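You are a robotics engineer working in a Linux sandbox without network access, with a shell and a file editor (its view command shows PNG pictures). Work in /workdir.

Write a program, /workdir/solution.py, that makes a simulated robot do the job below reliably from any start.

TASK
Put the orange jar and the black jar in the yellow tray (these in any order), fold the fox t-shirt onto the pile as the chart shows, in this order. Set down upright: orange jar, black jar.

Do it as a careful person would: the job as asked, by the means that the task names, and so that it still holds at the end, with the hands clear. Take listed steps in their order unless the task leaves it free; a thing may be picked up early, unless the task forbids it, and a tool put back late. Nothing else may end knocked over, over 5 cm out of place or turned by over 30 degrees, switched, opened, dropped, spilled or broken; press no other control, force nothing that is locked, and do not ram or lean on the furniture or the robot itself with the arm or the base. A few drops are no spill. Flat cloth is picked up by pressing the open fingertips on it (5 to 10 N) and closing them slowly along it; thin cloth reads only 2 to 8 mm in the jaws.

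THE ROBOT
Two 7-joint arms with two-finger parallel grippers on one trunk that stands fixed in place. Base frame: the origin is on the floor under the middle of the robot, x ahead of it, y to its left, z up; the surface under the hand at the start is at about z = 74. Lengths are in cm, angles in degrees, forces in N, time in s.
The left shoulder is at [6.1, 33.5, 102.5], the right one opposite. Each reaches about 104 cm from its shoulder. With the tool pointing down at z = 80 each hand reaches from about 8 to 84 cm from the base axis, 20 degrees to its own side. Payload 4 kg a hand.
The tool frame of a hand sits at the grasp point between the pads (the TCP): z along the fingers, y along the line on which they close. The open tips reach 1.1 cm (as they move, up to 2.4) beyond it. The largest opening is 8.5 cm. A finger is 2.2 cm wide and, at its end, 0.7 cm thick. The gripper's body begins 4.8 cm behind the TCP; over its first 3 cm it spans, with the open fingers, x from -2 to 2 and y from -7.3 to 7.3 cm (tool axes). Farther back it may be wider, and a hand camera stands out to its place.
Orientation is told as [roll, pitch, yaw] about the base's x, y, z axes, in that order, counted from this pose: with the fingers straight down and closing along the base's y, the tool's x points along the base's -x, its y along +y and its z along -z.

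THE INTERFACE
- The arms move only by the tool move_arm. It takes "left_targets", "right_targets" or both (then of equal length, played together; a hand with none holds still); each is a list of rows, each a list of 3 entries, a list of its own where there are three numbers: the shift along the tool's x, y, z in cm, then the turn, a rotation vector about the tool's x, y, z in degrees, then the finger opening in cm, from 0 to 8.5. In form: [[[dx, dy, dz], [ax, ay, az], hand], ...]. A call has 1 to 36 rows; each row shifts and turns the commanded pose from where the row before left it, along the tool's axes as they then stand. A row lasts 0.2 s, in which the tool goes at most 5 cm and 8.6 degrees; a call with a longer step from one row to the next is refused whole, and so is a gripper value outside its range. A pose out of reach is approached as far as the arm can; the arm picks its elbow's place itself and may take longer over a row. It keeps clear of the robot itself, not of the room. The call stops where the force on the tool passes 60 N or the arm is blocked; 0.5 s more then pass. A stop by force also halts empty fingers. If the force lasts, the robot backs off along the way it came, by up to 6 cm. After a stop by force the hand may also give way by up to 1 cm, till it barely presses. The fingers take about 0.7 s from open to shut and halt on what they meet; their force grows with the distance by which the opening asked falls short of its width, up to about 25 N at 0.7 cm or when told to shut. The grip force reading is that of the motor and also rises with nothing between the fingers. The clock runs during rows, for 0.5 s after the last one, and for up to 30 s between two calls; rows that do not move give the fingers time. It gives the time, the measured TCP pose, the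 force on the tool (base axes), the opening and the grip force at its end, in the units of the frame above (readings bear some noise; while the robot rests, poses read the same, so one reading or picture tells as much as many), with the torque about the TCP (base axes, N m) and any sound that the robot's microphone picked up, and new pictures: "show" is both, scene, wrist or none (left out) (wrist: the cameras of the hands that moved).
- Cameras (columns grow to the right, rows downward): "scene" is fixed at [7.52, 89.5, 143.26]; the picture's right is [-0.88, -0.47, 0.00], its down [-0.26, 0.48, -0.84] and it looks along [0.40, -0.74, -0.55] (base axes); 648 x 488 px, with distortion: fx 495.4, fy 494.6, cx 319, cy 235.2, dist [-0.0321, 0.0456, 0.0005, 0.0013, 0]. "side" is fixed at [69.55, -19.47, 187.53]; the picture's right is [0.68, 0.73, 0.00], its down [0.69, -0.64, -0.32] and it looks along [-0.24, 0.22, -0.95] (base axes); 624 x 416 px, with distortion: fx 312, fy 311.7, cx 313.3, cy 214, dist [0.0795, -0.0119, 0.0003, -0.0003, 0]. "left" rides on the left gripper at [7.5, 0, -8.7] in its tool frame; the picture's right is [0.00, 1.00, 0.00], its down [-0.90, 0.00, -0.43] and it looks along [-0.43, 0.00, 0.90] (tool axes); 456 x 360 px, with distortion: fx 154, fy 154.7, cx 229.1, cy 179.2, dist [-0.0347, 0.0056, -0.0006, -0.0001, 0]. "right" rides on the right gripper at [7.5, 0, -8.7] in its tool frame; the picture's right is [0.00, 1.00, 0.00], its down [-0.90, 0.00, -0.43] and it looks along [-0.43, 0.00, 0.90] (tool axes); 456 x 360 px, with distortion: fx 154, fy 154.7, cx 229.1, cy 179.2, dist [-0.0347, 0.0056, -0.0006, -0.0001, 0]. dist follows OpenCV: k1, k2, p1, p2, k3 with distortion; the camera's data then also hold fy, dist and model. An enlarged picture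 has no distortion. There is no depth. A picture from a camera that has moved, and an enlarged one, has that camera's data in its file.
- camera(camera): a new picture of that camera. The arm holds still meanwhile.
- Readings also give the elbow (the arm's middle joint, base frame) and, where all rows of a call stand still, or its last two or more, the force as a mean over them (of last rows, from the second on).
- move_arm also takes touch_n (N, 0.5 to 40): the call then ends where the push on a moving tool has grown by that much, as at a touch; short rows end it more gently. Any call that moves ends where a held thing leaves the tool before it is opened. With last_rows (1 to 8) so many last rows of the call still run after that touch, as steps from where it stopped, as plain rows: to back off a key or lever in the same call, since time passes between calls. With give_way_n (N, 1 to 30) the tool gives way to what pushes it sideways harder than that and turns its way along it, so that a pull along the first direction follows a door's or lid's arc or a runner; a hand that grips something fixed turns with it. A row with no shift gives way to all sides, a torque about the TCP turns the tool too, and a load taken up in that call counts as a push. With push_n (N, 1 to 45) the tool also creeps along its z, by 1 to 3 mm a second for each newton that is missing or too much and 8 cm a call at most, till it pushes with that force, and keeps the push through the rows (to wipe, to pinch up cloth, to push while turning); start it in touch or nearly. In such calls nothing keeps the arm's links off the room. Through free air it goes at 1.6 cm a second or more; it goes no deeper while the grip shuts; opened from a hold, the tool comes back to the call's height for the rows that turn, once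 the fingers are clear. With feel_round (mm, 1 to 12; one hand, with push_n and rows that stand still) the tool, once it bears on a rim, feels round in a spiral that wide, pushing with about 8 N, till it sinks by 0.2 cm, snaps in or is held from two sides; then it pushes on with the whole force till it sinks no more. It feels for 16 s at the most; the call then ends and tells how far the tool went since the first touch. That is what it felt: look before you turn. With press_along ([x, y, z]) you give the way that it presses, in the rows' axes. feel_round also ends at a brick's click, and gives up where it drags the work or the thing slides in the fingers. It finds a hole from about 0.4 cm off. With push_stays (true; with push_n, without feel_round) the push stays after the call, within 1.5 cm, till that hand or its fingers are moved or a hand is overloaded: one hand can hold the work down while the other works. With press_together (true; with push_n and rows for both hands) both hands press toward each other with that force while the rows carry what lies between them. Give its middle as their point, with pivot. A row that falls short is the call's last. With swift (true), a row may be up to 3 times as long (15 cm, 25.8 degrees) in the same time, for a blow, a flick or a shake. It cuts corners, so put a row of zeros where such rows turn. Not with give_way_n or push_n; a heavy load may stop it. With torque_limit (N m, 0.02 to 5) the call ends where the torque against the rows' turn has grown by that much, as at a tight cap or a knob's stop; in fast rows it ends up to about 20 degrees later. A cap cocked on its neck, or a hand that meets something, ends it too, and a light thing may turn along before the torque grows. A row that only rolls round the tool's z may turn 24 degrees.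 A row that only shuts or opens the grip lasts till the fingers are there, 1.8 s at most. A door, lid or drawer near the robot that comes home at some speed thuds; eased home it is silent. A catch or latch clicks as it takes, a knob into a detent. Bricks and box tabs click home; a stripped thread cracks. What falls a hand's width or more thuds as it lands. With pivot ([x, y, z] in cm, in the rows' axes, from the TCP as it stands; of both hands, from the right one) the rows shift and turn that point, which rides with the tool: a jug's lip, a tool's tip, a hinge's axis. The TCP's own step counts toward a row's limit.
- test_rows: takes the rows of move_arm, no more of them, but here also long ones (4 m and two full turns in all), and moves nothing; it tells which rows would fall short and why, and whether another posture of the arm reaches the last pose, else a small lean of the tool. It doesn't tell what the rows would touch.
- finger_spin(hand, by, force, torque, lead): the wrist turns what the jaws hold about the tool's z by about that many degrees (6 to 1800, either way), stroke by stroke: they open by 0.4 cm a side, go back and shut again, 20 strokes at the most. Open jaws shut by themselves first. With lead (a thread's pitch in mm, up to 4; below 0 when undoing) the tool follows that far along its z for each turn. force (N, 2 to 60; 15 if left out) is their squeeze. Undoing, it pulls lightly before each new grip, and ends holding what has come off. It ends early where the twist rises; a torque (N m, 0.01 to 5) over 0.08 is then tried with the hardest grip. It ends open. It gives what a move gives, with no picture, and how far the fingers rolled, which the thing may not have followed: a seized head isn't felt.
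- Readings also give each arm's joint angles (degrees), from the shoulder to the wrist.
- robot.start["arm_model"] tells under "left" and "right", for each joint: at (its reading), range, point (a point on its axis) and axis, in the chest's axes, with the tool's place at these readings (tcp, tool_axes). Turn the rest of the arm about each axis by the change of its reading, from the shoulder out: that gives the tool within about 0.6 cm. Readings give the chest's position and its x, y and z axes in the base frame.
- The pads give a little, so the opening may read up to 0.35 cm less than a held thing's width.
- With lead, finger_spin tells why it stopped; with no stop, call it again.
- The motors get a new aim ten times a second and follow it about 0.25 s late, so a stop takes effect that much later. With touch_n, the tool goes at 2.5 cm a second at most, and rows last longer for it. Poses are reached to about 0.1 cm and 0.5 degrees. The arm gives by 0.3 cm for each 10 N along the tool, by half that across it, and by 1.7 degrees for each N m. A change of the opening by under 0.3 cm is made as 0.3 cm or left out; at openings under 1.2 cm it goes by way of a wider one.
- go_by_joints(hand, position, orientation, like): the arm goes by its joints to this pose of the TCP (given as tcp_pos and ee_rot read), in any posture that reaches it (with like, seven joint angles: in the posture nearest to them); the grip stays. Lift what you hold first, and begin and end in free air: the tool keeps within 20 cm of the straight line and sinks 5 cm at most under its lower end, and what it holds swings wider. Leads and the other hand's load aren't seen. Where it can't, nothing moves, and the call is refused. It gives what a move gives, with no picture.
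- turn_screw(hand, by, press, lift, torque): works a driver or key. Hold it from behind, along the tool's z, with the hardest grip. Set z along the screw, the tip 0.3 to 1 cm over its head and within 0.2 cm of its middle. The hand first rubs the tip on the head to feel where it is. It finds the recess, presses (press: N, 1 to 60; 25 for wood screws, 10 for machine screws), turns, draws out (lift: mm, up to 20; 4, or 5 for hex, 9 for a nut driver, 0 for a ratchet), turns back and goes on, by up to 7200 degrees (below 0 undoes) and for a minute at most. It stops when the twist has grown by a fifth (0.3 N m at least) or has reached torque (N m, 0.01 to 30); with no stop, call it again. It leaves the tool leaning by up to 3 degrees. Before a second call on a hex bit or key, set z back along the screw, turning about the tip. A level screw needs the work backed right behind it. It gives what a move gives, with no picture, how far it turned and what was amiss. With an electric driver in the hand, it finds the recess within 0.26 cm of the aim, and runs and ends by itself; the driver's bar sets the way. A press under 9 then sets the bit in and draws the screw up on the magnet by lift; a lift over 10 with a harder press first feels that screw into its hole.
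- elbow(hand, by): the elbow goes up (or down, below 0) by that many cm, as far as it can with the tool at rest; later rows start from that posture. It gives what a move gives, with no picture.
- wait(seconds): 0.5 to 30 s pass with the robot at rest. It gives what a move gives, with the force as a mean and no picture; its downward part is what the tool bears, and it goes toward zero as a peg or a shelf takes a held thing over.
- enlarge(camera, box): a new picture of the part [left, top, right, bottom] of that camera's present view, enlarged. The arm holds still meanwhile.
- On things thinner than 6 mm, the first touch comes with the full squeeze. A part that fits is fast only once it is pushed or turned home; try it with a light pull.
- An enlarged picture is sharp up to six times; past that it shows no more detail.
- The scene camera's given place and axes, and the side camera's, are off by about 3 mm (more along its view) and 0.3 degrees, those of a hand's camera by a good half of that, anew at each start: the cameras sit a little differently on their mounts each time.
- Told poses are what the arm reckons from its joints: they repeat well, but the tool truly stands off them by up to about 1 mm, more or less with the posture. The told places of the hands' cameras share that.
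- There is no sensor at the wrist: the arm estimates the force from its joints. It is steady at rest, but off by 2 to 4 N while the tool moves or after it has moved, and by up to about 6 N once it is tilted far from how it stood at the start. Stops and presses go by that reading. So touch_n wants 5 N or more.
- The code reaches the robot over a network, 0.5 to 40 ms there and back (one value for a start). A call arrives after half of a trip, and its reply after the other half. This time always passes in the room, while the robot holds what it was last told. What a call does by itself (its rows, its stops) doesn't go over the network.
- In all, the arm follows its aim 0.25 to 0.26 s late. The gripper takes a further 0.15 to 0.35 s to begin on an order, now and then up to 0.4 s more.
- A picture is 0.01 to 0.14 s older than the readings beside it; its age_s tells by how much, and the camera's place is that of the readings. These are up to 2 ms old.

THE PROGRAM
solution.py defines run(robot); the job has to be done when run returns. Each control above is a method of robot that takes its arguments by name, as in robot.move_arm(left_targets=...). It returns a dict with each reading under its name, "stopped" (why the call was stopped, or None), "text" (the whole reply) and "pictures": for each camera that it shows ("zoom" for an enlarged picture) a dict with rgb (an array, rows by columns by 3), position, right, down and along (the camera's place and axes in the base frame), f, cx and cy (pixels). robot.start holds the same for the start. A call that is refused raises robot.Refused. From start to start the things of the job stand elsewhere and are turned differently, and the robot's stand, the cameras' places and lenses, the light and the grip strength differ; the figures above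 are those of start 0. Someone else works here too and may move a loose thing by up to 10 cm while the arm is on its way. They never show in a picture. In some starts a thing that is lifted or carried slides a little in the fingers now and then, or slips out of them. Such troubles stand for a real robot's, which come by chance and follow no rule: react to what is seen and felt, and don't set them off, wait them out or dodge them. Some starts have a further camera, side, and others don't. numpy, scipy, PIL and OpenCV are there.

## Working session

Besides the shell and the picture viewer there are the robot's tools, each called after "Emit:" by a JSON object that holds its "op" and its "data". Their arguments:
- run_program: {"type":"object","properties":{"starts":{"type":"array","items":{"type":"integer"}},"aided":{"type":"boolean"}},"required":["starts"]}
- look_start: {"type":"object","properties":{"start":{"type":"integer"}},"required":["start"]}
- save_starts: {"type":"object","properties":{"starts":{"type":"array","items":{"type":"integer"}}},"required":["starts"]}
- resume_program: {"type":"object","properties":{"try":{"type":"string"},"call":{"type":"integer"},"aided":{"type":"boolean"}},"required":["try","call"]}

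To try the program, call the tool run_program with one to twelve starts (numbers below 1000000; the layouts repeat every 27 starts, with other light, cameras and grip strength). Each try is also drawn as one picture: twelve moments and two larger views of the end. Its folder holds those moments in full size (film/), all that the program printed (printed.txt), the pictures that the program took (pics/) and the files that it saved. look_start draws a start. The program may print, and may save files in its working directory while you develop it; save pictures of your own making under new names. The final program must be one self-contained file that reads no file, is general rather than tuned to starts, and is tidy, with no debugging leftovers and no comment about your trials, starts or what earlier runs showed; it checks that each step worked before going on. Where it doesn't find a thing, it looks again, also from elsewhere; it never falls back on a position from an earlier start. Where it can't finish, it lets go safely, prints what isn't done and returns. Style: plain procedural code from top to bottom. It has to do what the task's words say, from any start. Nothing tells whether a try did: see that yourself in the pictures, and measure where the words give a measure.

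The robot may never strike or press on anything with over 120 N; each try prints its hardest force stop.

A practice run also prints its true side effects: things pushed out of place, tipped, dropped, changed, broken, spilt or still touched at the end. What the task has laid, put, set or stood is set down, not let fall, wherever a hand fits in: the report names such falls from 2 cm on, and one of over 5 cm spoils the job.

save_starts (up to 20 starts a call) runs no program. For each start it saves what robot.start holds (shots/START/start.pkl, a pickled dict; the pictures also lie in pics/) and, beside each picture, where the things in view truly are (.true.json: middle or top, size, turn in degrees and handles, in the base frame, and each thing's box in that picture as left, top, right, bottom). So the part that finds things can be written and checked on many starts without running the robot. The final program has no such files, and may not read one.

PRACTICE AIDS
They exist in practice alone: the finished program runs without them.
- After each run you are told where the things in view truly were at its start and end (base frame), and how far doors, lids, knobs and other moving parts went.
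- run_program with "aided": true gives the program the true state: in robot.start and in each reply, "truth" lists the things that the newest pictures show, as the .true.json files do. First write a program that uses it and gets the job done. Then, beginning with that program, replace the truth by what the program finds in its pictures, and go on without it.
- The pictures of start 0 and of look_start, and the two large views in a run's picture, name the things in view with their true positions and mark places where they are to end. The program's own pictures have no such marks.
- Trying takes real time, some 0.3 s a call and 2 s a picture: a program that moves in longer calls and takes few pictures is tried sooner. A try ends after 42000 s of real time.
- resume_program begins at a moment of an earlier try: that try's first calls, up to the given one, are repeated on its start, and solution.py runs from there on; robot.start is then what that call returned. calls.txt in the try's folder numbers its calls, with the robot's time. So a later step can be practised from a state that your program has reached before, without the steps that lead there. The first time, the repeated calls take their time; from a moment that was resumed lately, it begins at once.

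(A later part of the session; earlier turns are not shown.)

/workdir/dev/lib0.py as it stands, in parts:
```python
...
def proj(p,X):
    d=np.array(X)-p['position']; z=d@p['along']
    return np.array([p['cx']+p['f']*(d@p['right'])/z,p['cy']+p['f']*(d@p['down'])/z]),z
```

Emit:
{"op": "run_program", "data": {"starts": [15,16,17,18,19,20], "aided": true}}

```text
start 15: the program ran to its end; ended at 16 s after 10 calls; force stops 0; side effects: none; picture: runs/005_start15/film.png
truly, at the start (base frame, cm): orange jar middle [34.6, 39.9, 76.6], turned -103.0 degrees; jar tray top [57.6, 38.3, 74.4], turned -109.0 degrees; black jar middle [37.0, 33.2, 76.6], turned -98.0 degrees; fox t-shirt middle [66.4, -47.2, 77.6], its own corners (two of the hem, then the upper outer ends) [[58.5, -47.8, 74.2], [65.6, -46.1, 74.2], [71.9, -56.0, 74.1], [60.2, -39.4, 74.1]], the middle of its top edge [74.7, -47.7, 74.5], 20% lying open; yellow tray middle [57.6, 38.3, 75.2], turned -109.0 degrees; folded shirt middle [39.8, -33.9, 77.1], turned -91.0 degrees; folded shirt middle [40.8, -33.7, 75.0], turned -93.0 degrees
truly, at the end (base frame, cm): orange jar middle [34.6, 39.9, 76.6], turned -103.0 degrees; jar tray top [57.6, 38.3, 74.4], turned -109.0 degrees; black jar middle [37.0, 33.2, 76.6], turned -98.0 degrees; fox t-shirt middle [66.4, -47.2, 77.6], its own corners (two of the hem, then the upper outer ends) [[58.5, -47.8, 74.2], [65.6, -46.1, 74.2], [71.9, -56.0, 74.1], [60.2, -39.4, 74.1]], the middle of its top edge [74.7, -47.7, 74.5], 20% lying open; yellow tray middle [57.6, 38.3, 75.2], turned -109.0 degrees; folded shirt middle [39.8, -33.9, 77.1], turned -91.0 degrees; folded shirt middle [40.8, -33.7, 75.0], turned -93.0 degrees
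: [-6.8, 20.0, -33.9, 94.8, 11.6, 68.7, 150.4]
right_elbow: [19.81, -35.32, 142.2]
right joints allow a turn about the tool's z of: [350.0, -80.0]
[3s t=2.0] wait r [45.03, -20.06, 99.97] [0.0, 0.0, 0.0] F[0.7, 0.7, -1.8] w8.51 g0.1 
want [45, -20, 125]
[6s t=4.4]  r [44.94, -19.94, 125.06] [0.0, -0.1, 0.0] F[-0.7, -0.5, -1.3] w8.51 g0.0 
    {'centre': [66.4, -47.2, 77.6], 'top_z': 86.5, 'own_corners': [[58.5, -47.8, 74.2], [65.6, -46.1, 74.2], [71.9, -56.0, 74.1], [60.2, -39.4, 74.1]], 'lies_open': 0.2, 'neck': [74.7, -47.7, 74.5]}
right_joint angles: [0.1, 20.3, -35.0, 46.5, 12.8, 116.0, 152.3]
right_elbow: [20.19, -33.59, 142.09]
right joints allow a turn about the tool's z of: [340.0, -30.0]
[8s t=5.4] wait r [44.97, -19.94, 125.01] [0.0, 0.0, 0.0] F[-0.6, -0.4, -1.3] w8.51 g0.1 
want [65, -45, 110]
[14s t=8.1]  r [65.06, -44.95, 110.01] [0.2, 0.0, -0.1] F[-0.9, 0.2, 0.0] w8.51 g0.1 
    {'centre': [66.4, -47.2, 77.6], 'top_z': 86.5, 'own_corners': [[58.5, -47.8, 74.2], [65.6, -46.1, 74.2], [71.9, -56.0, 74.1], [60.2, -39.4, 74.1]], 'lies_open': 0.2, 'neck': [74.7, -47.7, 74.5]}
right_joint angles: [-23.3, 55.2, -75.7, 25.6, 61.5, 115.3, 175.6]
right_elbow: [36.99, -47.5, 126.99]
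right joints allow a turn about the tool's z of: [360.0, 0.0]
[17s t=9.2] wait r [65.0, -45.03, 109.97] [0.0, 0.0, -0.1] F[-0.5, -0.5, -0.5] w8.51 g0.0 
want [65, -39, 110]
[20s t=10.1]  r [64.98, -39.03, 110.03] [-0.2, 0.0, -0.1] F[-0.7, 0.1, -0.6] w8.51 g0.0 
    {'centre': [66.4, -47.2, 77.6], 'top_z': 86.5, 'own_corners': [[58.5, -47.8, 74.2], [65.6, -46.1, 74.2], [71.9, -56.0, 74.1], [60.2, -39.4, 74.1]], 'lies_open': 0.2, 'neck': [74.7, -47.7, 74.5]}
right_joint angles: [-20.1, 53.8, -75.1, 30.7, 58.6, 113.8, 167.4]
right_elbow: [37.2, -45.5, 127.79]
right joints allow a turn about the tool's z of: [350.0, -10.0]
[22s t=11.1] wait r [64.98, -38.99, 110.04] [0.0, 0.0, -0.1] F[-1.3, -0.9, -1.5] w8.51 g0.0 
want [45, -10, 110]
[27s t=15.2]  r [44.95, -10.04, 110.03] [-0.2, -0.2, 0.4] F[-2.3, -0.3, -0.5] w8.51 g0.1 
    {'centre': [66.4, -47.2, 77.6], 'top_z': 86.5, 'own_corners': [[58.5, -47.8, 74.2], [65.6, -46.1, 74.2], [71.9, -56.0, 74.1], [60.2, -39.4, 74.1]], 'lies_open': 0.2, 'neck': [74.7, -47.7, 74.5]}
right_joint angles: [-8.6, 39.7, -83.1, 71.7, 40.4, 99.8, 116.0]
right_elbow: [31.91, -38.01, 135.2]
right joints allow a turn about the tool's z of: [320.0, -70.0]
[29s t=16.2] wait r [44.94, -10.04, 110.04] [-0.1, -0.1, 0.4] F[-2.1, 0.0, -0.5] w8.51 g0.1 
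10:43:05

start 16: the program ran to its end; ended at 17 s after 10 calls; force stops 0; side effects: none; picture: runs/005_start16/film.png
truly, at the start (base frame, cm): orange jar middle [33.7, 48.6, 76.6], turned -66.0 degrees; jar tray top [53.6, 38.0, 74.4], turned -63.0 degrees; black jar middle [37.5, 35.0, 76.6], turned -81.0 degrees; fox t-shirt middle [71.5, -37.0, 77.6], its own corners (two of the hem, then the upper outer ends) [[63.7, -35.6, 74.2], [71.0, -35.8, 74.2], [74.6, -46.9, 74.1], [67.6, -27.8, 74.1]], the middle of its top edge [79.4, -39.6, 74.5], 20% lying open; yellow tray middle [53.6, 38.0, 75.2], turned -63.0 degrees; folding chart middle [89.0, -6.9, 87.3], turned -89.0 degrees; folded shirt middle [42.6, -43.5, 77.1], turned -71.0 degrees; folded shirt middle [43.5, -42.5, 75.0], turned -74.0 degrees
truly, at the end (base frame, cm): orange jar middle [33.7, 48.6, 76.6], turned -66.0 degrees; jar tray top [53.6, 38.0, 74.4], turned -63.0 degrees; black jar middle [37.5, 35.0, 76.6], turned -81.0 degrees; fox t-shirt middle [71.5, -37.0, 77.6], its own corners (two of the hem, then the upper outer ends) [[63.7, -35.6, 74.2], [71.0, -35.8, 74.2], [74.6, -46.9, 74.1], [67.6, -27.8, 74.1]], the middle of its top edge [79.4, -39.6, 74.5], 20% lying open; yellow tray middle [53.6, 38.0, 75.2], turned -63.0 degrees
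_joint angles: [-6.8, 20.0, -34.2, 94.8, 11.9, 68.9, 150.0]
right_elbow: [19.91, -35.31, 142.1]
right joints allow a turn about the tool's z of: [350.0, -80.0]
[4s t=2.4] wait r [44.97, -19.99, 100.01] [0.0, 0.0, 0.1] F[1.3, 1.0, 0.8] w8.52 g0.0 
want [45, -20, 125]
[7s t=4.9]  r [44.91, -20.0, 125.08] [0.0, 0.0, 0.1] F[2.2, -0.4, -0.9] w8.52 g0.0 
    {'centre': [71.5, -37.0, 77.6], 'top_z': 86.5, 'own_corners': [[63.7, -35.6, 74.2], [71.0, -35.8, 74.2], [74.6, -46.9, 74.1], [67.6, -27.8, 74.1]], 'lies_open': 0.2, 'neck': [79.4, -39.6, 74.5]}
right_joint angles: [-0.1, 20.3, -35.3, 46.5, 12.9, 116.1, 152.4]
right_elbow: [20.29, -33.69, 142.11]
right joints allow a turn about the tool's z of: [340.0, -30.0]
[9s t=5.9] wait r [44.94, -20.0, 125.03] [0.0, 0.0, 0.1] F[2.3, -0.4, -0.9] w8.52 g0.1 
want [65, -45, 110]
[14s t=8.6]  r [64.96, -45.16, 110.0] [0.1, -0.1, -0.4] F[-0.3, 0.6, 1.1] w8.52 g0.0 
    {'centre': [71.5, -37.0, 77.6], 'top_z': 86.5, 'own_corners': [[63.7, -35.6, 74.2], [71.0, -35.8, 74.2], [74.6, -46.9, 74.1], [67.6, -27.8, 74.1]], 'lies_open': 0.2, 'neck': [79.4, -39.6, 74.5]}
right_joint angles: [-23.8, 54.9, -75.2, 26.2, 60.7, 114.9, 175.3]
right_elbow: [36.8, -47.72, 127.19]
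right joints allow a turn about the tool's z of: [360.0, 0.0]
[16s t=9.7] wait r [64.95, -45.13, 110.02] [0.0, -0.1, -0.4] F[-0.2, 0.6, 1.0] w8.52 g0.1 
want [65, -39, 110]
[17s t=10.6]  r [64.94, -38.99, 110.01] [-0.2, -0.1, -0.1] F[1.5, 0.3, 0.5] w8.52 g0.1 
    {'centre': [71.5, -37.0, 77.6], 'top_z': 86.5, 'own_corners': [[63.7, -35.6, 74.2], [71.0, -35.8, 74.2], [74.6, -46.9, 74.1], [67.6, -27.8, 74.1]], 'lies_open': 0.2, 'neck': [79.4, -39.6, 74.5]}
right_joint angles: [-20.3, 53.6, -74.6, 31.2, 57.9, 113.4, 167.3]
right_elbow: [37.09, -45.61, 128.0]
right joints allow a turn about the tool's z of: [350.0, -10.0]
[19s t=11.6] wait r [64.96, -38.94, 109.97] [0.1, 0.0, -0.1] F[1.0, 0.0, 0.2] w8.52 g0.1 
want [45, -10, 110]
[25s t=15.8]  r [44.84, -10.1, 109.94] [-0.3, 0.1, 0.3] F[1.5, 0.5, -1.0] w8.52 g0.1 
    {'centre': [71.5, -37.0, 77.6], 'top_z': 86.5, 'own_corners': [[63.7, -35.6, 74.2], [71.0, -35.8, 74.2], [74.6, -46.9, 74.1], [67.6, -27.8, 74.1]], 'lies_open': 0.2, 'neck': [79.4, -39.6, 74.5]}
right_joint angles: [-8.5, 39.3, -82.1, 71.7, 39.5, 99.6, 116.5]
right_elbow: [31.69, -37.92, 135.4]
right joints allow a turn about the tool's z of: [320.0, -70.0]
[26s t=16.8] wait r [44.84, -10.09, 109.94] [-0.2, 0.2, 0.3] F[1.3, 0.6, -1.0] w8.52 g0.1 
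10:43:01

start 17: the program ran to its end; ended at 16 s after 10 calls; force stops 0; side effects: none; picture: runs/005_start17/film.png
truly, at the start (base frame, cm): orange jar middle [40.8, 40.2, 76.6], turned -78.0 degrees; jar tray top [60.6, 42.4, 74.4], turned -116.0 degrees; black jar middle [46.2, 30.2, 76.6], turned -75.0 degrees; fox t-shirt middle [77.4, -45.2, 77.6], its own corners (two of the hem, then the upper outer ends) [[69.9, -47.6, 74.2], [76.4, -44.3, 74.2], [84.8, -52.5, 74.1], [69.6, -38.9, 74.1]], the middle of its top edge [85.6, -43.8, 74.5], 20% lying open; folded shirt middle [48.2, -37.7, 77.1], turned -79.0 degrees; folded shirt middle [49.2, -36.5, 75.0], turned -82.0 degrees
truly, at the end (base frame, cm): orange jar middle [40.8, 40.2, 76.6], turned -78.0 degrees; jar tray top [60.6, 42.4, 74.4], turned -116.0 degrees; black jar middle [46.2, 30.2, 76.6], turned -75.0 degrees; fox t-shirt middle [77.4, -45.2, 77.6], its own corners (two of the hem, then the upper outer ends) [[69.9, -47.6, 74.2], [76.4, -44.3, 74.2], [84.8, -52.5, 74.1], [69.6, -38.9, 74.1]], the middle of its top edge [85.6, -43.8, 74.5], 20% lying open; folded shirt middle [48.2, -37.7, 77.1], turned -79.0 degrees; folded shirt middle [49.2, -36.5, 75.0], turned -82.0 degrees
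74.5]}
right_joint angles: [2.2, 18.0, -21.3, 95.1, 6.8, 68.1, 155.0]
right_elbow: [18.78, -33.09, 142.61]
right joints allow a turn about the tool's z of: [360.0, -80.0]
[3s t=2.2] wait r [44.97, -20.01, 99.94] [0.0, 0.0, 0.0] F[-0.1, -1.5, 0.9] w8.52 g0.1 
want [45, -20, 125]
[7s t=4.5]  r [45.0, -20.06, 125.07] [0.1, -0.1, 0.0] F[-0.8, 0.6, -0.3] w8.52 g0.1 
    {'centre': [77.4, -45.2, 77.6], 'top_z': 86.5, 'own_corners': [[69.9, -47.6, 74.2], [76.4, -44.3, 74.2], [84.8, -52.5, 74.1], [69.6, -38.9, 74.1]], 'lies_open': 0.2, 'neck': [85.6, -43.8, 74.5]}
right_joint angles: [5.9, 18.8, -22.6, 46.7, 7.9, 115.5, 156.0]
right_elbow: [19.32, -32.19, 142.39]
right joints allow a turn about the tool's z of: [350.0, -20.0]
[8s t=5.5] wait r [45.02, -20.04, 125.0] [0.0, 0.0, 0.0] F[0.1, 0.5, -0.2] w8.52 g0.2 
want [65, -45, 110]
[13s t=8.2]  r [65.01, -45.03, 110.02] [0.1, 0.0, 0.0] F[0.3, 0.0, 1.3] w8.52 g0.0 
    {'centre': [77.4, -45.2, 77.6], 'top_z': 86.5, 'own_corners': [[69.9, -47.6, 74.2], [76.4, -44.3, 74.2], [84.8, -52.5, 74.1], [69.6, -38.9, 74.1]], 'lies_open': 0.2, 'neck': [85.6, -43.8, 74.5]}
right_joint angles: [-23.5, 55.1, -75.7, 25.8, 61.4, 115.3, 175.6]
right_elbow: [36.89, -47.49, 126.99]
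right joints allow a turn about the tool's z of: [360.0, 0.0]
[15s t=9.2] wait r [65.01, -44.99, 110.03] [0.0, 0.0, 0.0] F[-0.8, 0.5, 0.7] w8.52 g0.0 
want [65, -39, 110]
[17s t=10.1]  r [64.95, -39.01, 109.9] [-0.2, 0.0, -0.1] F[0.2, 1.5, -0.8] w8.52 g0.0 
    {'centre': [77.4, -45.2, 77.6], 'top_z': 86.5, 'own_corners': [[69.9, -47.6, 74.2], [76.4, -44.3, 74.2], [84.8, -52.5, 74.1], [69.6, -38.9, 74.1]], 'lies_open': 0.2, 'neck': [85.6, -43.8, 74.5]}
right_joint angles: [-20.4, 53.7, -75.2, 31.4, 58.4, 113.4, 167.1]
right_elbow: [37.1, -45.6, 127.9]
right joints allow a turn about the tool's z of: [350.0, -10.0]
[19s t=11.1] wait r [64.96, -38.97, 109.93] [0.0, 0.0, 0.0] F[0.6, 1.7, -0.4] w8.52 g0.1 
want [45, -10, 110]
[27s t=15.2]  r [44.97, -9.98, 109.93] [-0.1, -0.1, 0.0] F[1.0, 0.5, 0.2] w8.52 g0.0 
    {'centre': [77.4, -45.2, 77.6], 'top_z': 86.5, 'own_corners': [[69.9, -47.6, 74.2], [76.4, -44.3, 74.2], [84.8, -52.5, 74.1], [69.6, -38.9, 74.1]], 'lies_open': 0.2, 'neck': [85.6, -43.8, 74.5]}
right_joint angles: [-8.5, 39.5, -82.4, 71.7, 39.8, 99.5, 116.0]
right_elbow: [31.8, -38.01, 135.4]
right joints allow a turn about the tool's z of: [320.0, -70.0]
[28s t=16.2] wait r [44.99, -9.96, 109.93] [0.0, 0.0, 0.0] F[0.3, 1.1, 0.7] w8.52 g0.0 
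10:43:03

start 18: the program ran to its end; ended at 19 s after 10 calls; force stops 0; side effects: none; picture: runs/005_start18/film.png
truly, at the start (base frame, cm): orange jar middle [37.8, 48.6, 76.6], turned -83.0 degrees; jar tray top [60.9, 34.9, 74.4], turned -115.0 degrees; black jar middle [46.0, 35.8, 76.6], turned -64.0 degrees; fox t-shirt middle [78.3, -37.7, 77.6], its own corners (two of the hem, then the upper outer ends) [[70.4, -37.6, 74.2], [77.6, -36.6, 74.2], [83.0, -46.9, 74.1], [72.8, -29.4, 74.1]], the middle of its top edge [86.5, -38.9, 74.5], 20% lying open; yellow tray middle [60.9, 34.9, 75.2], turned -115.0 degrees; folded shirt middle [47.4, -38.6, 77.1], turned -106.0 degrees; folded shirt middle [48.4, -38.5, 75.0], turned -108.0 degrees; folding chart middle [93.1, -3.5, 87.3], turned -80.0 degrees
truly, at the end (base frame, cm): orange jar middle [37.8, 48.6, 76.6], turned -83.0 degrees; jar tray top [60.9, 34.9, 74.4], turned -115.0 degrees; black jar middle [46.0, 35.8, 76.6], turned -64.0 degrees; fox t-shirt middle [78.3, -37.7, 77.6], its own corners (two of the hem, then the upper outer ends) [[70.4, -37.6, 74.2], [77.6, -36.6, 74.2], [83.0, -46.9, 74.1], [72.8, -29.4, 74.1]], the middle of its top edge [86.5, -38.9, 74.5], 20% lying open; yellow tray middle [60.9, 34.9, 75.2], turned -115.0 degrees; folded shirt middle [47.4, -38.6, 77.1], turned -106.0 degrees; folded shirt middle [48.4, -38.5, 75.0], turned -108.0 degrees
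oint angles: [-7.8, 20.3, -35.7, 94.7, 12.6, 69.0, 149.3]
right_elbow: [20.11, -35.59, 142.11]
right joints allow a turn about the tool's z of: [350.0, -80.0]
[4s t=2.9] wait r [45.0, -20.01, 99.96] [0.0, 0.0, 0.0] F[0.5, -1.0, 0.9] w8.52 g0.0 
want [45, -20, 125]
[9s t=5.2]  r [44.97, -20.02, 125.11] [0.1, -0.1, 0.0] F[1.3, -0.6, 0.3] w8.52 g0.0 
    {'centre': [78.3, -37.7, 77.6], 'top_z': 86.5, 'own_corners': [[70.4, -37.6, 74.2], [77.6, -36.6, 74.2], [83.0, -46.9, 74.1], [72.8, -29.4, 74.1]], 'lies_open': 0.2, 'neck': [86.5, -38.9, 74.5]}
right_joint angles: [-0.8, 20.5, -36.8, 46.5, 13.5, 116.1, 151.9]
right_elbow: [20.4, -33.9, 142.01]
right joints allow a turn about the tool's z of: [340.0, -30.0]
[11s t=6.2] wait r [45.03, -19.97, 124.99] [0.0, 0.0, 0.0] F[1.4, -0.2, 0.2] w8.52 g0.1 
want [65, -45, 110]
[17s t=9.8]  r [65.02, -45.06, 110.14] [0.0, -0.1, 0.0] F[-0.3, -0.5, 1.9] w8.52 g0.1 
    {'centre': [78.3, -37.7, 77.6], 'top_z': 86.5, 'own_corners': [[70.4, -37.6, 74.2], [77.6, -36.6, 74.2], [83.0, -46.9, 74.1], [72.8, -29.4, 74.1]], 'lies_open': 0.2, 'neck': [86.5, -38.9, 74.5]}
right_joint angles: [-23.5, 55.5, -78.3, 25.6, 63.9, 115.9, 175.4]
right_elbow: [37.1, -47.59, 126.8]
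right joints allow a turn about the tool's z of: [360.0, 0.0]
[19s t=10.8] wait r [65.02, -45.05, 110.13] [0.0, 0.0, 0.0] F[-0.1, -0.4, 1.7] w8.52 g0.0 
want [65, -39, 110]
[22s t=12.5]  r [64.97, -39.05, 109.93] [0.0, 0.0, 0.0] F[-0.4, 0.1, 1.6] w8.52 g0.0 
    {'centre': [78.3, -37.7, 77.6], 'top_z': 86.5, 'own_corners': [[70.4, -37.6, 74.2], [77.6, -36.6, 74.2], [83.0, -46.9, 74.1], [72.8, -29.4, 74.1]], 'lies_open': 0.2, 'neck': [86.5, -38.9, 74.5]}
right_joint angles: [-20.6, 54.4, -78.1, 31.2, 60.8, 114.2, 166.8]
right_elbow: [37.32, -45.9, 127.49]
right joints allow a turn about the tool's z of: [350.0, -10.0]
[23s t=13.5] wait r [64.97, -39.06, 109.93] [0.0, 0.0, 0.0] F[-0.4, 0.1, 1.6] w8.52 g0.0 
want [45, -10, 110]
[29s t=17.6]  r [44.99, -10.08, 109.88] [-0.1, -0.1, 0.0] F[-0.7, -0.9, 0.5] w8.52 g0.1 
    {'centre': [78.3, -37.7, 77.6], 'top_z': 86.5, 'own_corners': [[70.4, -37.6, 74.2], [77.6, -36.6, 74.2], [83.0, -46.9, 74.1], [72.8, -29.4, 74.1]], 'lies_open': 0.2, 'neck': [86.5, -38.9, 74.5]}
right_joint angles: [-8.8, 40.9, -85.0, 71.8, 41.7, 100.5, 114.6]
right_elbow: [32.59, -38.3, 134.71]
right joints allow a turn about the tool's z of: [320.0, -70.0]
[30s t=18.6] wait r [45.02, -10.13, 109.87] [0.0, 0.0, 0.0] F[-0.8, -0.9, 0.5] w8.52 g0.0 
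10:43:06

start 19: the program ran to its end; ended at 16 s after 10 calls; force stops 0; side effects: none; picture: runs/005_start19/film.png
truly, at the start (base frame, cm): orange jar middle [38.3, 38.7, 76.6], turned -108.0 degrees; jar tray top [57.6, 32.7, 74.4], turned -108.0 degrees; black jar middle [45.0, 26.0, 76.6], turned -61.0 degrees; fox t-shirt middle [80.7, -45.3, 77.6], its own corners (two of the hem, then the upper outer ends) [[73.2, -47.8, 74.2], [79.7, -44.5, 74.2], [88.2, -52.5, 74.1], [72.8, -39.2, 74.1]], the middle of its top edge [88.9, -43.8, 74.5], 19% lying open; yellow tray middle [57.6, 32.7, 75.2], turned -108.0 degrees
truly, at the end (base frame, cm): orange jar middle [38.3, 38.7, 76.6], turned -108.0 degrees; jar tray top [57.6, 32.7, 74.4], turned -108.0 degrees; black jar middle [45.0, 26.0, 76.6], turned -61.0 degrees; fox t-shirt middle [80.7, -45.3, 77.6], its own corners (two of the hem, then the upper outer ends) [[73.2, -47.8, 74.2], [79.7, -44.5, 74.2], [88.2, -52.5, 74.1], [72.8, -39.2, 74.1]], the middle of its top edge [88.9, -43.8, 74.5], 19% lying open; yellow tray middle [57.6, 32.7, 75.2], turned -108.0 degrees
ght_joint angles: [-4.2, 19.4, -30.5, 94.7, 10.3, 68.8, 151.4]
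right_elbow: [19.59, -34.6, 142.29]
right joints allow a turn about the tool's z of: [350.0, -80.0]
[5s t=2.3] wait r [44.99, -20.02, 100.04] [0.0, 0.0, 0.0] F[-0.2, 0.7, -0.1] w8.53 g0.1 
want [45, -20, 125]
[9s t=4.6]  r [44.99, -19.99, 124.99] [0.1, 0.0, 0.0] F[0.6, 0.7, 0.5] w8.53 g0.0 
    {'centre': [80.7, -45.3, 77.6], 'top_z': 86.5, 'own_corners': [[73.2, -47.8, 74.2], [79.7, -44.5, 74.2], [88.2, -52.5, 74.1], [72.8, -39.2, 74.1]], 'lies_open': 0.19, 'neck': [88.9, -43.8, 74.5]}
right_joint angles: [1.5, 19.9, -31.6, 46.7, 11.4, 115.7, 153.4]
right_elbow: [19.99, -33.29, 142.19]
right joints allow a turn about the tool's z of: [350.0, -30.0]
[11s t=5.6] wait r [45.03, -19.96, 124.94] [0.0, 0.0, 0.0] F[0.4, 0.8, 0.6] w8.53 g0.0 
want [65, -45, 110]
[16s t=8.3]  r [65.0, -45.1, 109.99] [0.1, 0.0, -0.1] F[-0.2, 1.3, 0.2] w8.53 g0.0 
    {'centre': [80.7, -45.3, 77.6], 'top_z': 86.5, 'own_corners': [[73.2, -47.8, 74.2], [79.7, -44.5, 74.2], [88.2, -52.5, 74.1], [72.8, -39.2, 74.1]], 'lies_open': 0.19, 'neck': [88.9, -43.8, 74.5]}
right_joint angles: [-23.6, 55.3, -76.5, 25.8, 62.1, 115.4, 175.5]
right_elbow: [36.99, -47.58, 126.91]
right joints allow a turn about the tool's z of: [360.0, 0.0]
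[17s t=9.3] wait r [65.0, -45.03, 110.01] [0.0, 0.0, 0.0] F[-0.2, 1.5, 0.1] w8.53 g0.0 
want [65, -39, 110]
[19s t=10.2]  r [65.0, -38.96, 109.98] [-0.2, 0.0, -0.1] F[-0.3, 0.8, -0.7] w8.53 g0.0 
    {'centre': [80.7, -45.3, 77.6], 'top_z': 86.5, 'own_corners': [[73.2, -47.8, 74.2], [79.7, -44.5, 74.2], [88.2, -52.5, 74.1], [72.8, -39.2, 74.1]], 'lies_open': 0.19, 'neck': [88.9, -43.8, 74.5]}
right_joint angles: [-20.2, 53.9, -75.9, 31.0, 59.1, 113.8, 167.1]
right_elbow: [37.2, -45.61, 127.81]
right joints allow a turn about the tool's z of: [350.0, -10.0]
[21s t=11.3] wait r [65.0, -38.97, 109.95] [0.0, 0.0, 0.0] F[-0.5, 1.1, -1.0] w8.53 g0.0 
want [45, -10, 110]
[27s t=15.4]  r [45.0, -10.07, 109.93] [-0.1, -0.1, 0.0] F[1.7, 0.9, 0.4] w8.53 g0.0 
    {'centre': [80.7, -45.3, 77.6], 'top_z': 86.5, 'own_corners': [[73.2, -47.8, 74.2], [79.7, -44.5, 74.2], [88.2, -52.5, 74.1], [72.8, -39.2, 74.1]], 'lies_open': 0.19, 'neck': [88.9, -43.8, 74.5]}
right_joint angles: [-8.7, 40.0, -83.3, 71.7, 40.5, 99.9, 115.6]
right_elbow: [32.1, -38.09, 135.09]
right joints allow a turn about the tool's z of: [320.0, -70.0]
[28s t=16.4] wait r [45.0, -10.04, 109.95] [0.0, 0.0, 0.0] F[1.3, 0.9, 0.7] w8.53 g0.1 
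10:43:01

start 20: the program ran to its end; ended at 17 s after 10 calls; force stops 0; side effects: none; picture: runs/005_start20/film.png
truly, at the start (base frame, cm): orange jar middle [33.5, 28.6, 76.6], turned -107.0 degrees; jar tray top [57.0, 19.5, 74.4], turned -114.0 degrees; black jar middle [40.0, 20.4, 76.6], turned -104.0 degrees; fox t-shirt middle [71.2, -56.5, 77.6], its own corners (two of the hem, then the upper outer ends) [[63.6, -54.5, 74.2], [70.8, -55.3, 74.2], [73.6, -66.6, 74.1], [67.9, -47.1, 74.1]], the middle of its top edge [78.9, -59.7, 74.5], 20% lying open; yellow tray middle [57.0, 19.5, 75.2], turned -114.0 degrees; folding chart middle [85.5, -21.6, 87.3], turned -97.0 degrees; folded shirt middle [41.3, -60.6, 77.1], turned -105.0 degrees; folded shirt middle [42.3, -60.5, 75.0], turned -108.0 degrees
truly, at the end (base frame, cm): orange jar middle [33.5, 28.6, 76.6], turned -107.0 degrees; jar tray top [57.0, 19.5, 74.4], turned -114.0 degrees; black jar middle [40.0, 20.4, 76.6], turned -104.0 degrees; fox t-shirt middle [71.2, -56.5, 77.6], its own corners (two of the hem, then the upper outer ends) [[63.6, -54.5, 74.2], [70.8, -55.3, 74.2], [73.6, -66.6, 74.1], [67.9, -47.1, 74.1]], the middle of its top edge [78.9, -59.7, 74.5], 20% lying open; yellow tray middle [57.0, 19.5, 75.2], turned -114.0 degrees
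oint angles: [-25.6, 32.0, -69.2, 94.1, 31.0, 75.7, 131.2]
right_elbow: [25.31, -43.32, 138.49]
right joints allow a turn about the tool's z of: [340.0, -80.0]
[3s t=2.0] wait r [44.99, -20.02, 100.02] [0.1, 0.0, 0.0] F[0.4, 0.1, -0.5] w8.53 g0.1 
want [45, -20, 125]
[7s t=4.8]  r [45.02, -20.02, 125.08] [0.1, 0.1, 0.0] F[0.4, -0.9, -0.4] w8.53 g0.0 
    {'centre': [71.2, -56.5, 77.6], 'top_z': 86.5, 'own_corners': [[63.6, -54.5, 74.2], [70.8, -55.3, 74.2], [73.6, -66.6, 74.1], [67.9, -47.1, 74.1]], 'lies_open': 0.2, 'neck': [78.9, -59.7, 74.5]}
right_joint angles: [-6.7, 23.5, -52.1, 45.9, 20.7, 117.6, 147.0]
right_elbow: [22.11, -35.68, 141.29]
right joints allow a turn about the tool's z of: [340.0, -30.0]
[8s t=5.8] wait r [45.0, -20.01, 125.07] [0.0, 0.0, 0.0] F[0.2, -1.0, -1.0] w8.53 g0.1 
want [65, -45, 110]
[14s t=8.5]  r [64.97, -45.0, 110.04] [0.0, 0.1, 0.0] F[-0.2, 1.0, 0.3] w8.53 g0.0 
    {'centre': [71.2, -56.5, 77.6], 'top_z': 86.5, 'own_corners': [[63.6, -54.5, 74.2], [70.8, -55.3, 74.2], [73.6, -66.6, 74.1], [67.9, -47.1, 74.1]], 'lies_open': 0.2, 'neck': [78.9, -59.7, 74.5]}
right_joint angles: [-23.5, 54.9, -75.1, 26.0, 60.8, 115.1, 175.6]
right_elbow: [36.92, -47.52, 127.19]
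right joints allow a turn about the tool's z of: [360.0, 0.0]
[15s t=9.5] wait r [64.96, -44.99, 110.05] [-0.1, 0.0, 0.0] F[-0.3, 0.8, 0.0] w8.53 g0.0 
want [65, -39, 110]
[17s t=10.4]  r [65.01, -38.94, 109.99] [-0.3, 0.1, 0.0] F[-0.9, 0.3, -1.1] w8.53 g0.1 
    {'centre': [71.2, -56.5, 77.6], 'top_z': 86.5, 'own_corners': [[63.6, -54.5, 74.2], [70.8, -55.3, 74.2], [73.6, -66.6, 74.1], [67.9, -47.1, 74.1]], 'lies_open': 0.2, 'neck': [78.9, -59.7, 74.5]}
right_joint angles: [-19.9, 53.7, -74.4, 30.7, 58.1, 113.6, 167.5]
right_elbow: [37.19, -45.3, 127.89]
right joints allow a turn about the tool's z of: [350.0, -10.0]
[19s t=11.4] wait r [65.01, -38.96, 109.96] [-0.1, 0.1, 0.0] F[-0.8, 0.3, -1.0] w8.53 g0.0 
want [45, -10, 110]
[27s t=15.5]  r [45.02, -9.97, 109.97] [0.1, 0.0, -0.2] F[0.3, 0.9, 0.7] w8.53 g0.1 
    {'centre': [71.2, -56.5, 77.6], 'top_z': 86.5, 'own_corners': [[63.6, -54.5, 74.2], [70.8, -55.3, 74.2], [73.6, -66.6, 74.1], [67.9, -47.1, 74.1]], 'lies_open': 0.2, 'neck': [78.9, -59.7, 74.5]}
right_joint angles: [-8.6, 39.3, -82.0, 71.5, 39.4, 99.2, 116.3]
right_elbow: [31.69, -38.01, 135.49]
right joints allow a turn about the tool's z of: [320.0, -70.0]
[29s t=16.5] wait r [45.04, -9.98, 109.96] [0.2, 0.1, -0.1] F[0.7, 0.0, 0.6] w8.53 g0.0 
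10:43:01
```

```bash
cd /workdir; ls runs; for d in $(ls -d runs/* | tail -6); do grep -E '^[0-9]+:[0-9]+' $d/printed.txt | tr '\n' ' '; echo; done; cat $(ls -d runs/* | tail -6 | head -1)/printed.txt
```

```text
003_start2
004_start15
005_start15
005_start16
005_start17
005_start18
005_start19
005_start20
10:42:36 10:43:05 
10:42:35 10:43:01 
10:42:35 10:43:03 
10:42:35 10:43:06 
10:42:33 10:43:01 
10:42:32 10:43:01 
10:42:36
want [45, -20, 100]
[1s t=1.0]  r [45.0, -20.09, 99.95] [0.2, 0.0, 0.1] F[-0.7, 0.4, -0.7] w8.51 g0.0 
    {'centre': [66.4, -47.2, 77.6], 'top_z': 86.5, 'own_corners': [[58.5, -47.8, 74.2], [65.6, -46.1, 74.2], [71.9, -56.0, 74.1], [60.2, -39.4, 74.1]], 'lies_open': 0.2, 'neck': [74.7, -47.7, 74.5]}
right_joint angles: [-6.8, 20.0, -33.9, 94.8, 11.6, 68.7, 150.4]
right_elbow: [19.81, -35.32, 142.2]
right joints allow a turn about the tool's z of: [350.0, -80.0]
[3s t=2.0] wait r [45.03, -20.06, 99.97] [0.0, 0.0, 0.0] F[0.7, 0.7, -1.8] w8.51 g0.1 
want [45, -20, 125]
[6s t=4.4]  r [44.94, -19.94, 125.06] [0.0, -0.1, 0.0] F[-0.7, -0.5, -1.3] w8.51 g0.0 
    {'centre': [66.4, -47.2, 77.6], 'top_z': 86.5, 'own_corners': [[58.5, -47.8, 74.2], [65.6, -46.1, 74.2], [71.9, -56.0, 74.1], [60.2, -39.4, 74.1]], 'lies_open': 0.2, 'neck': [74.7, -47.7, 74.5]}
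right_joint angles: [0.1, 20.3, -35.0, 46.5, 12.8, 116.0, 152.3]
right_elbow: [20.19, -33.59, 142.09]
right joints allow a turn about the tool's z of: [340.0, -30.0]
[8s t=5.4] wait r [44.97, -19.94, 125.01] [0.0, 0.0, 0.0] F[-0.6, -0.4, -1.3] w8.51 g0.1 
want [65, -45, 110]
[14s t=8.1]  r [65.06, -44.95, 110.01] [0.2, 0.0, -0.1] F[-0.9, 0.2, 0.0] w8.51 g0.1 
    {'centre': [66.4, -47.2, 77.6], 'top_z': 86.5, 'own_corners': [[58.5, -47.8, 74.2], [65.6, -46.1, 74.2], [71.9, -56.0, 74.1], [60.2, -39.4, 74.1]], 'lies_open': 0.2, 'neck': [74.7, -47.7, 74.5]}
right_joint angles: [-23.3, 55.2, -75.7, 25.6, 61.5, 115.3, 175.6]
right_elbow: [36.99, -47.5, 126.99]
right joints allow a turn about the tool's z of: [360.0, 0.0]
[17s t=9.2] wait r [65.0, -45.03, 109.97] [0.0, 0.0, -0.1] F[-0.5, -0.5, -0.5] w8.51 g0.0 
want [65, -39, 110]
[20s t=10.1]  r [64.98, -39.03, 110.03] [-0.2, 0.0, -0.1] F[-0.7, 0.1, -0.6] w8.51 g0.0 
    {'centre': [66.4, -47.2, 77.6], 'top_z': 86.5, 'own_corners': [[58.5, -47.8, 74.2], [65.6, -46.1, 74.2], [71.9, -56.0, 74.1], [60.2, -39.4, 74.1]], 'lies_open': 0.2, 'neck': [74.7, -47.7, 74.5]}
right_joint angles: [-20.1, 53.8, -75.1, 30.7, 58.6, 113.8, 167.4]
right_elbow: [37.2, -45.5, 127.79]
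right joints allow a turn about the tool's z of: [350.0, -10.0]
[22s t=11.1] wait r [64.98, -38.99, 110.04] [0.0, 0.0, -0.1] F[-1.3, -0.9, -1.5] w8.51 g0.0 
want [45, -10, 110]
[27s t=15.2]  r [44.95, -10.04, 110.03] [-0.2, -0.2, 0.4] F[-2.3, -0.3, -0.5] w8.51 g0.1 
    {'centre': [66.4, -47.2, 77.6], 'top_z': 86.5, 'own_corners': [[58.5, -47.8, 74.2], [65.6, -46.1, 74.2], [71.9, -56.0, 74.1], [60.2, -39.4, 74.1]], 'lies_open': 0.2, 'neck': [74.7, -47.7, 74.5]}
right_joint angles: [-8.6, 39.7, -83.1, 71.7, 40.4, 99.8, 116.0]
right_elbow: [31.91, -38.01, 135.2]
right joints allow a turn about the tool's z of: [320.0, -70.0]
[29s t=16.2] wait r [44.94, -10.04, 110.04] [-0.1, -0.1, 0.4] F[-2.1, 0.0, -0.5] w8.51 g0.1 
10:43:05
```

```bash
cd /workdir
cat > dev/ov.py <<'E'
import pickle,cv2,numpy as np,sys
sys.path.insert(0,'dev')
from lib0 import proj
p=pickle.load(open('runs/004_start15/h0.pkl','rb'))
im=cv2.resize(p['rgb'][:,:,::-1],None,fx=3,fy=3,interpolation=cv2.INTER_CUBIC)
im=np.clip(im*1.4,0,255).astype('uint8')
for n,X in zip(['h1','h2','s2','s1','neck','c'],[[58.5, -47.8, 74.2], [65.6, -46.1, 74.2], [71.9, -56.0, 74.1], [60.2, -39.4, 74.1],[74.7, -47.7, 74.5],[66.4,-47.2,74]]):
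    u,_=proj(p,X); u=(u*3+1).astype(int); cv2.circle(im,tuple(u),5,(0,0,255),-1); cv2.putText(im,n,tuple(u+5),0,0.8,(0,0,255),2)
for dx in range(-15,16,5):
  for dy in range(-15,16,5):
    u,_=proj(p,[66.4+dx,-47.2+dy,74]); u=(u*3+1).astype(int); cv2.circle(im,tuple(u),2,(0,255,255),-1); cv2.putText(im,f'{dx},{dy}',tuple(u+5),0,0.4,(0,255,255),1)
cv2.imwrite('tmp/a.jpg',im)
E
python3 dev/ov.py
```

```text
(no output)
```

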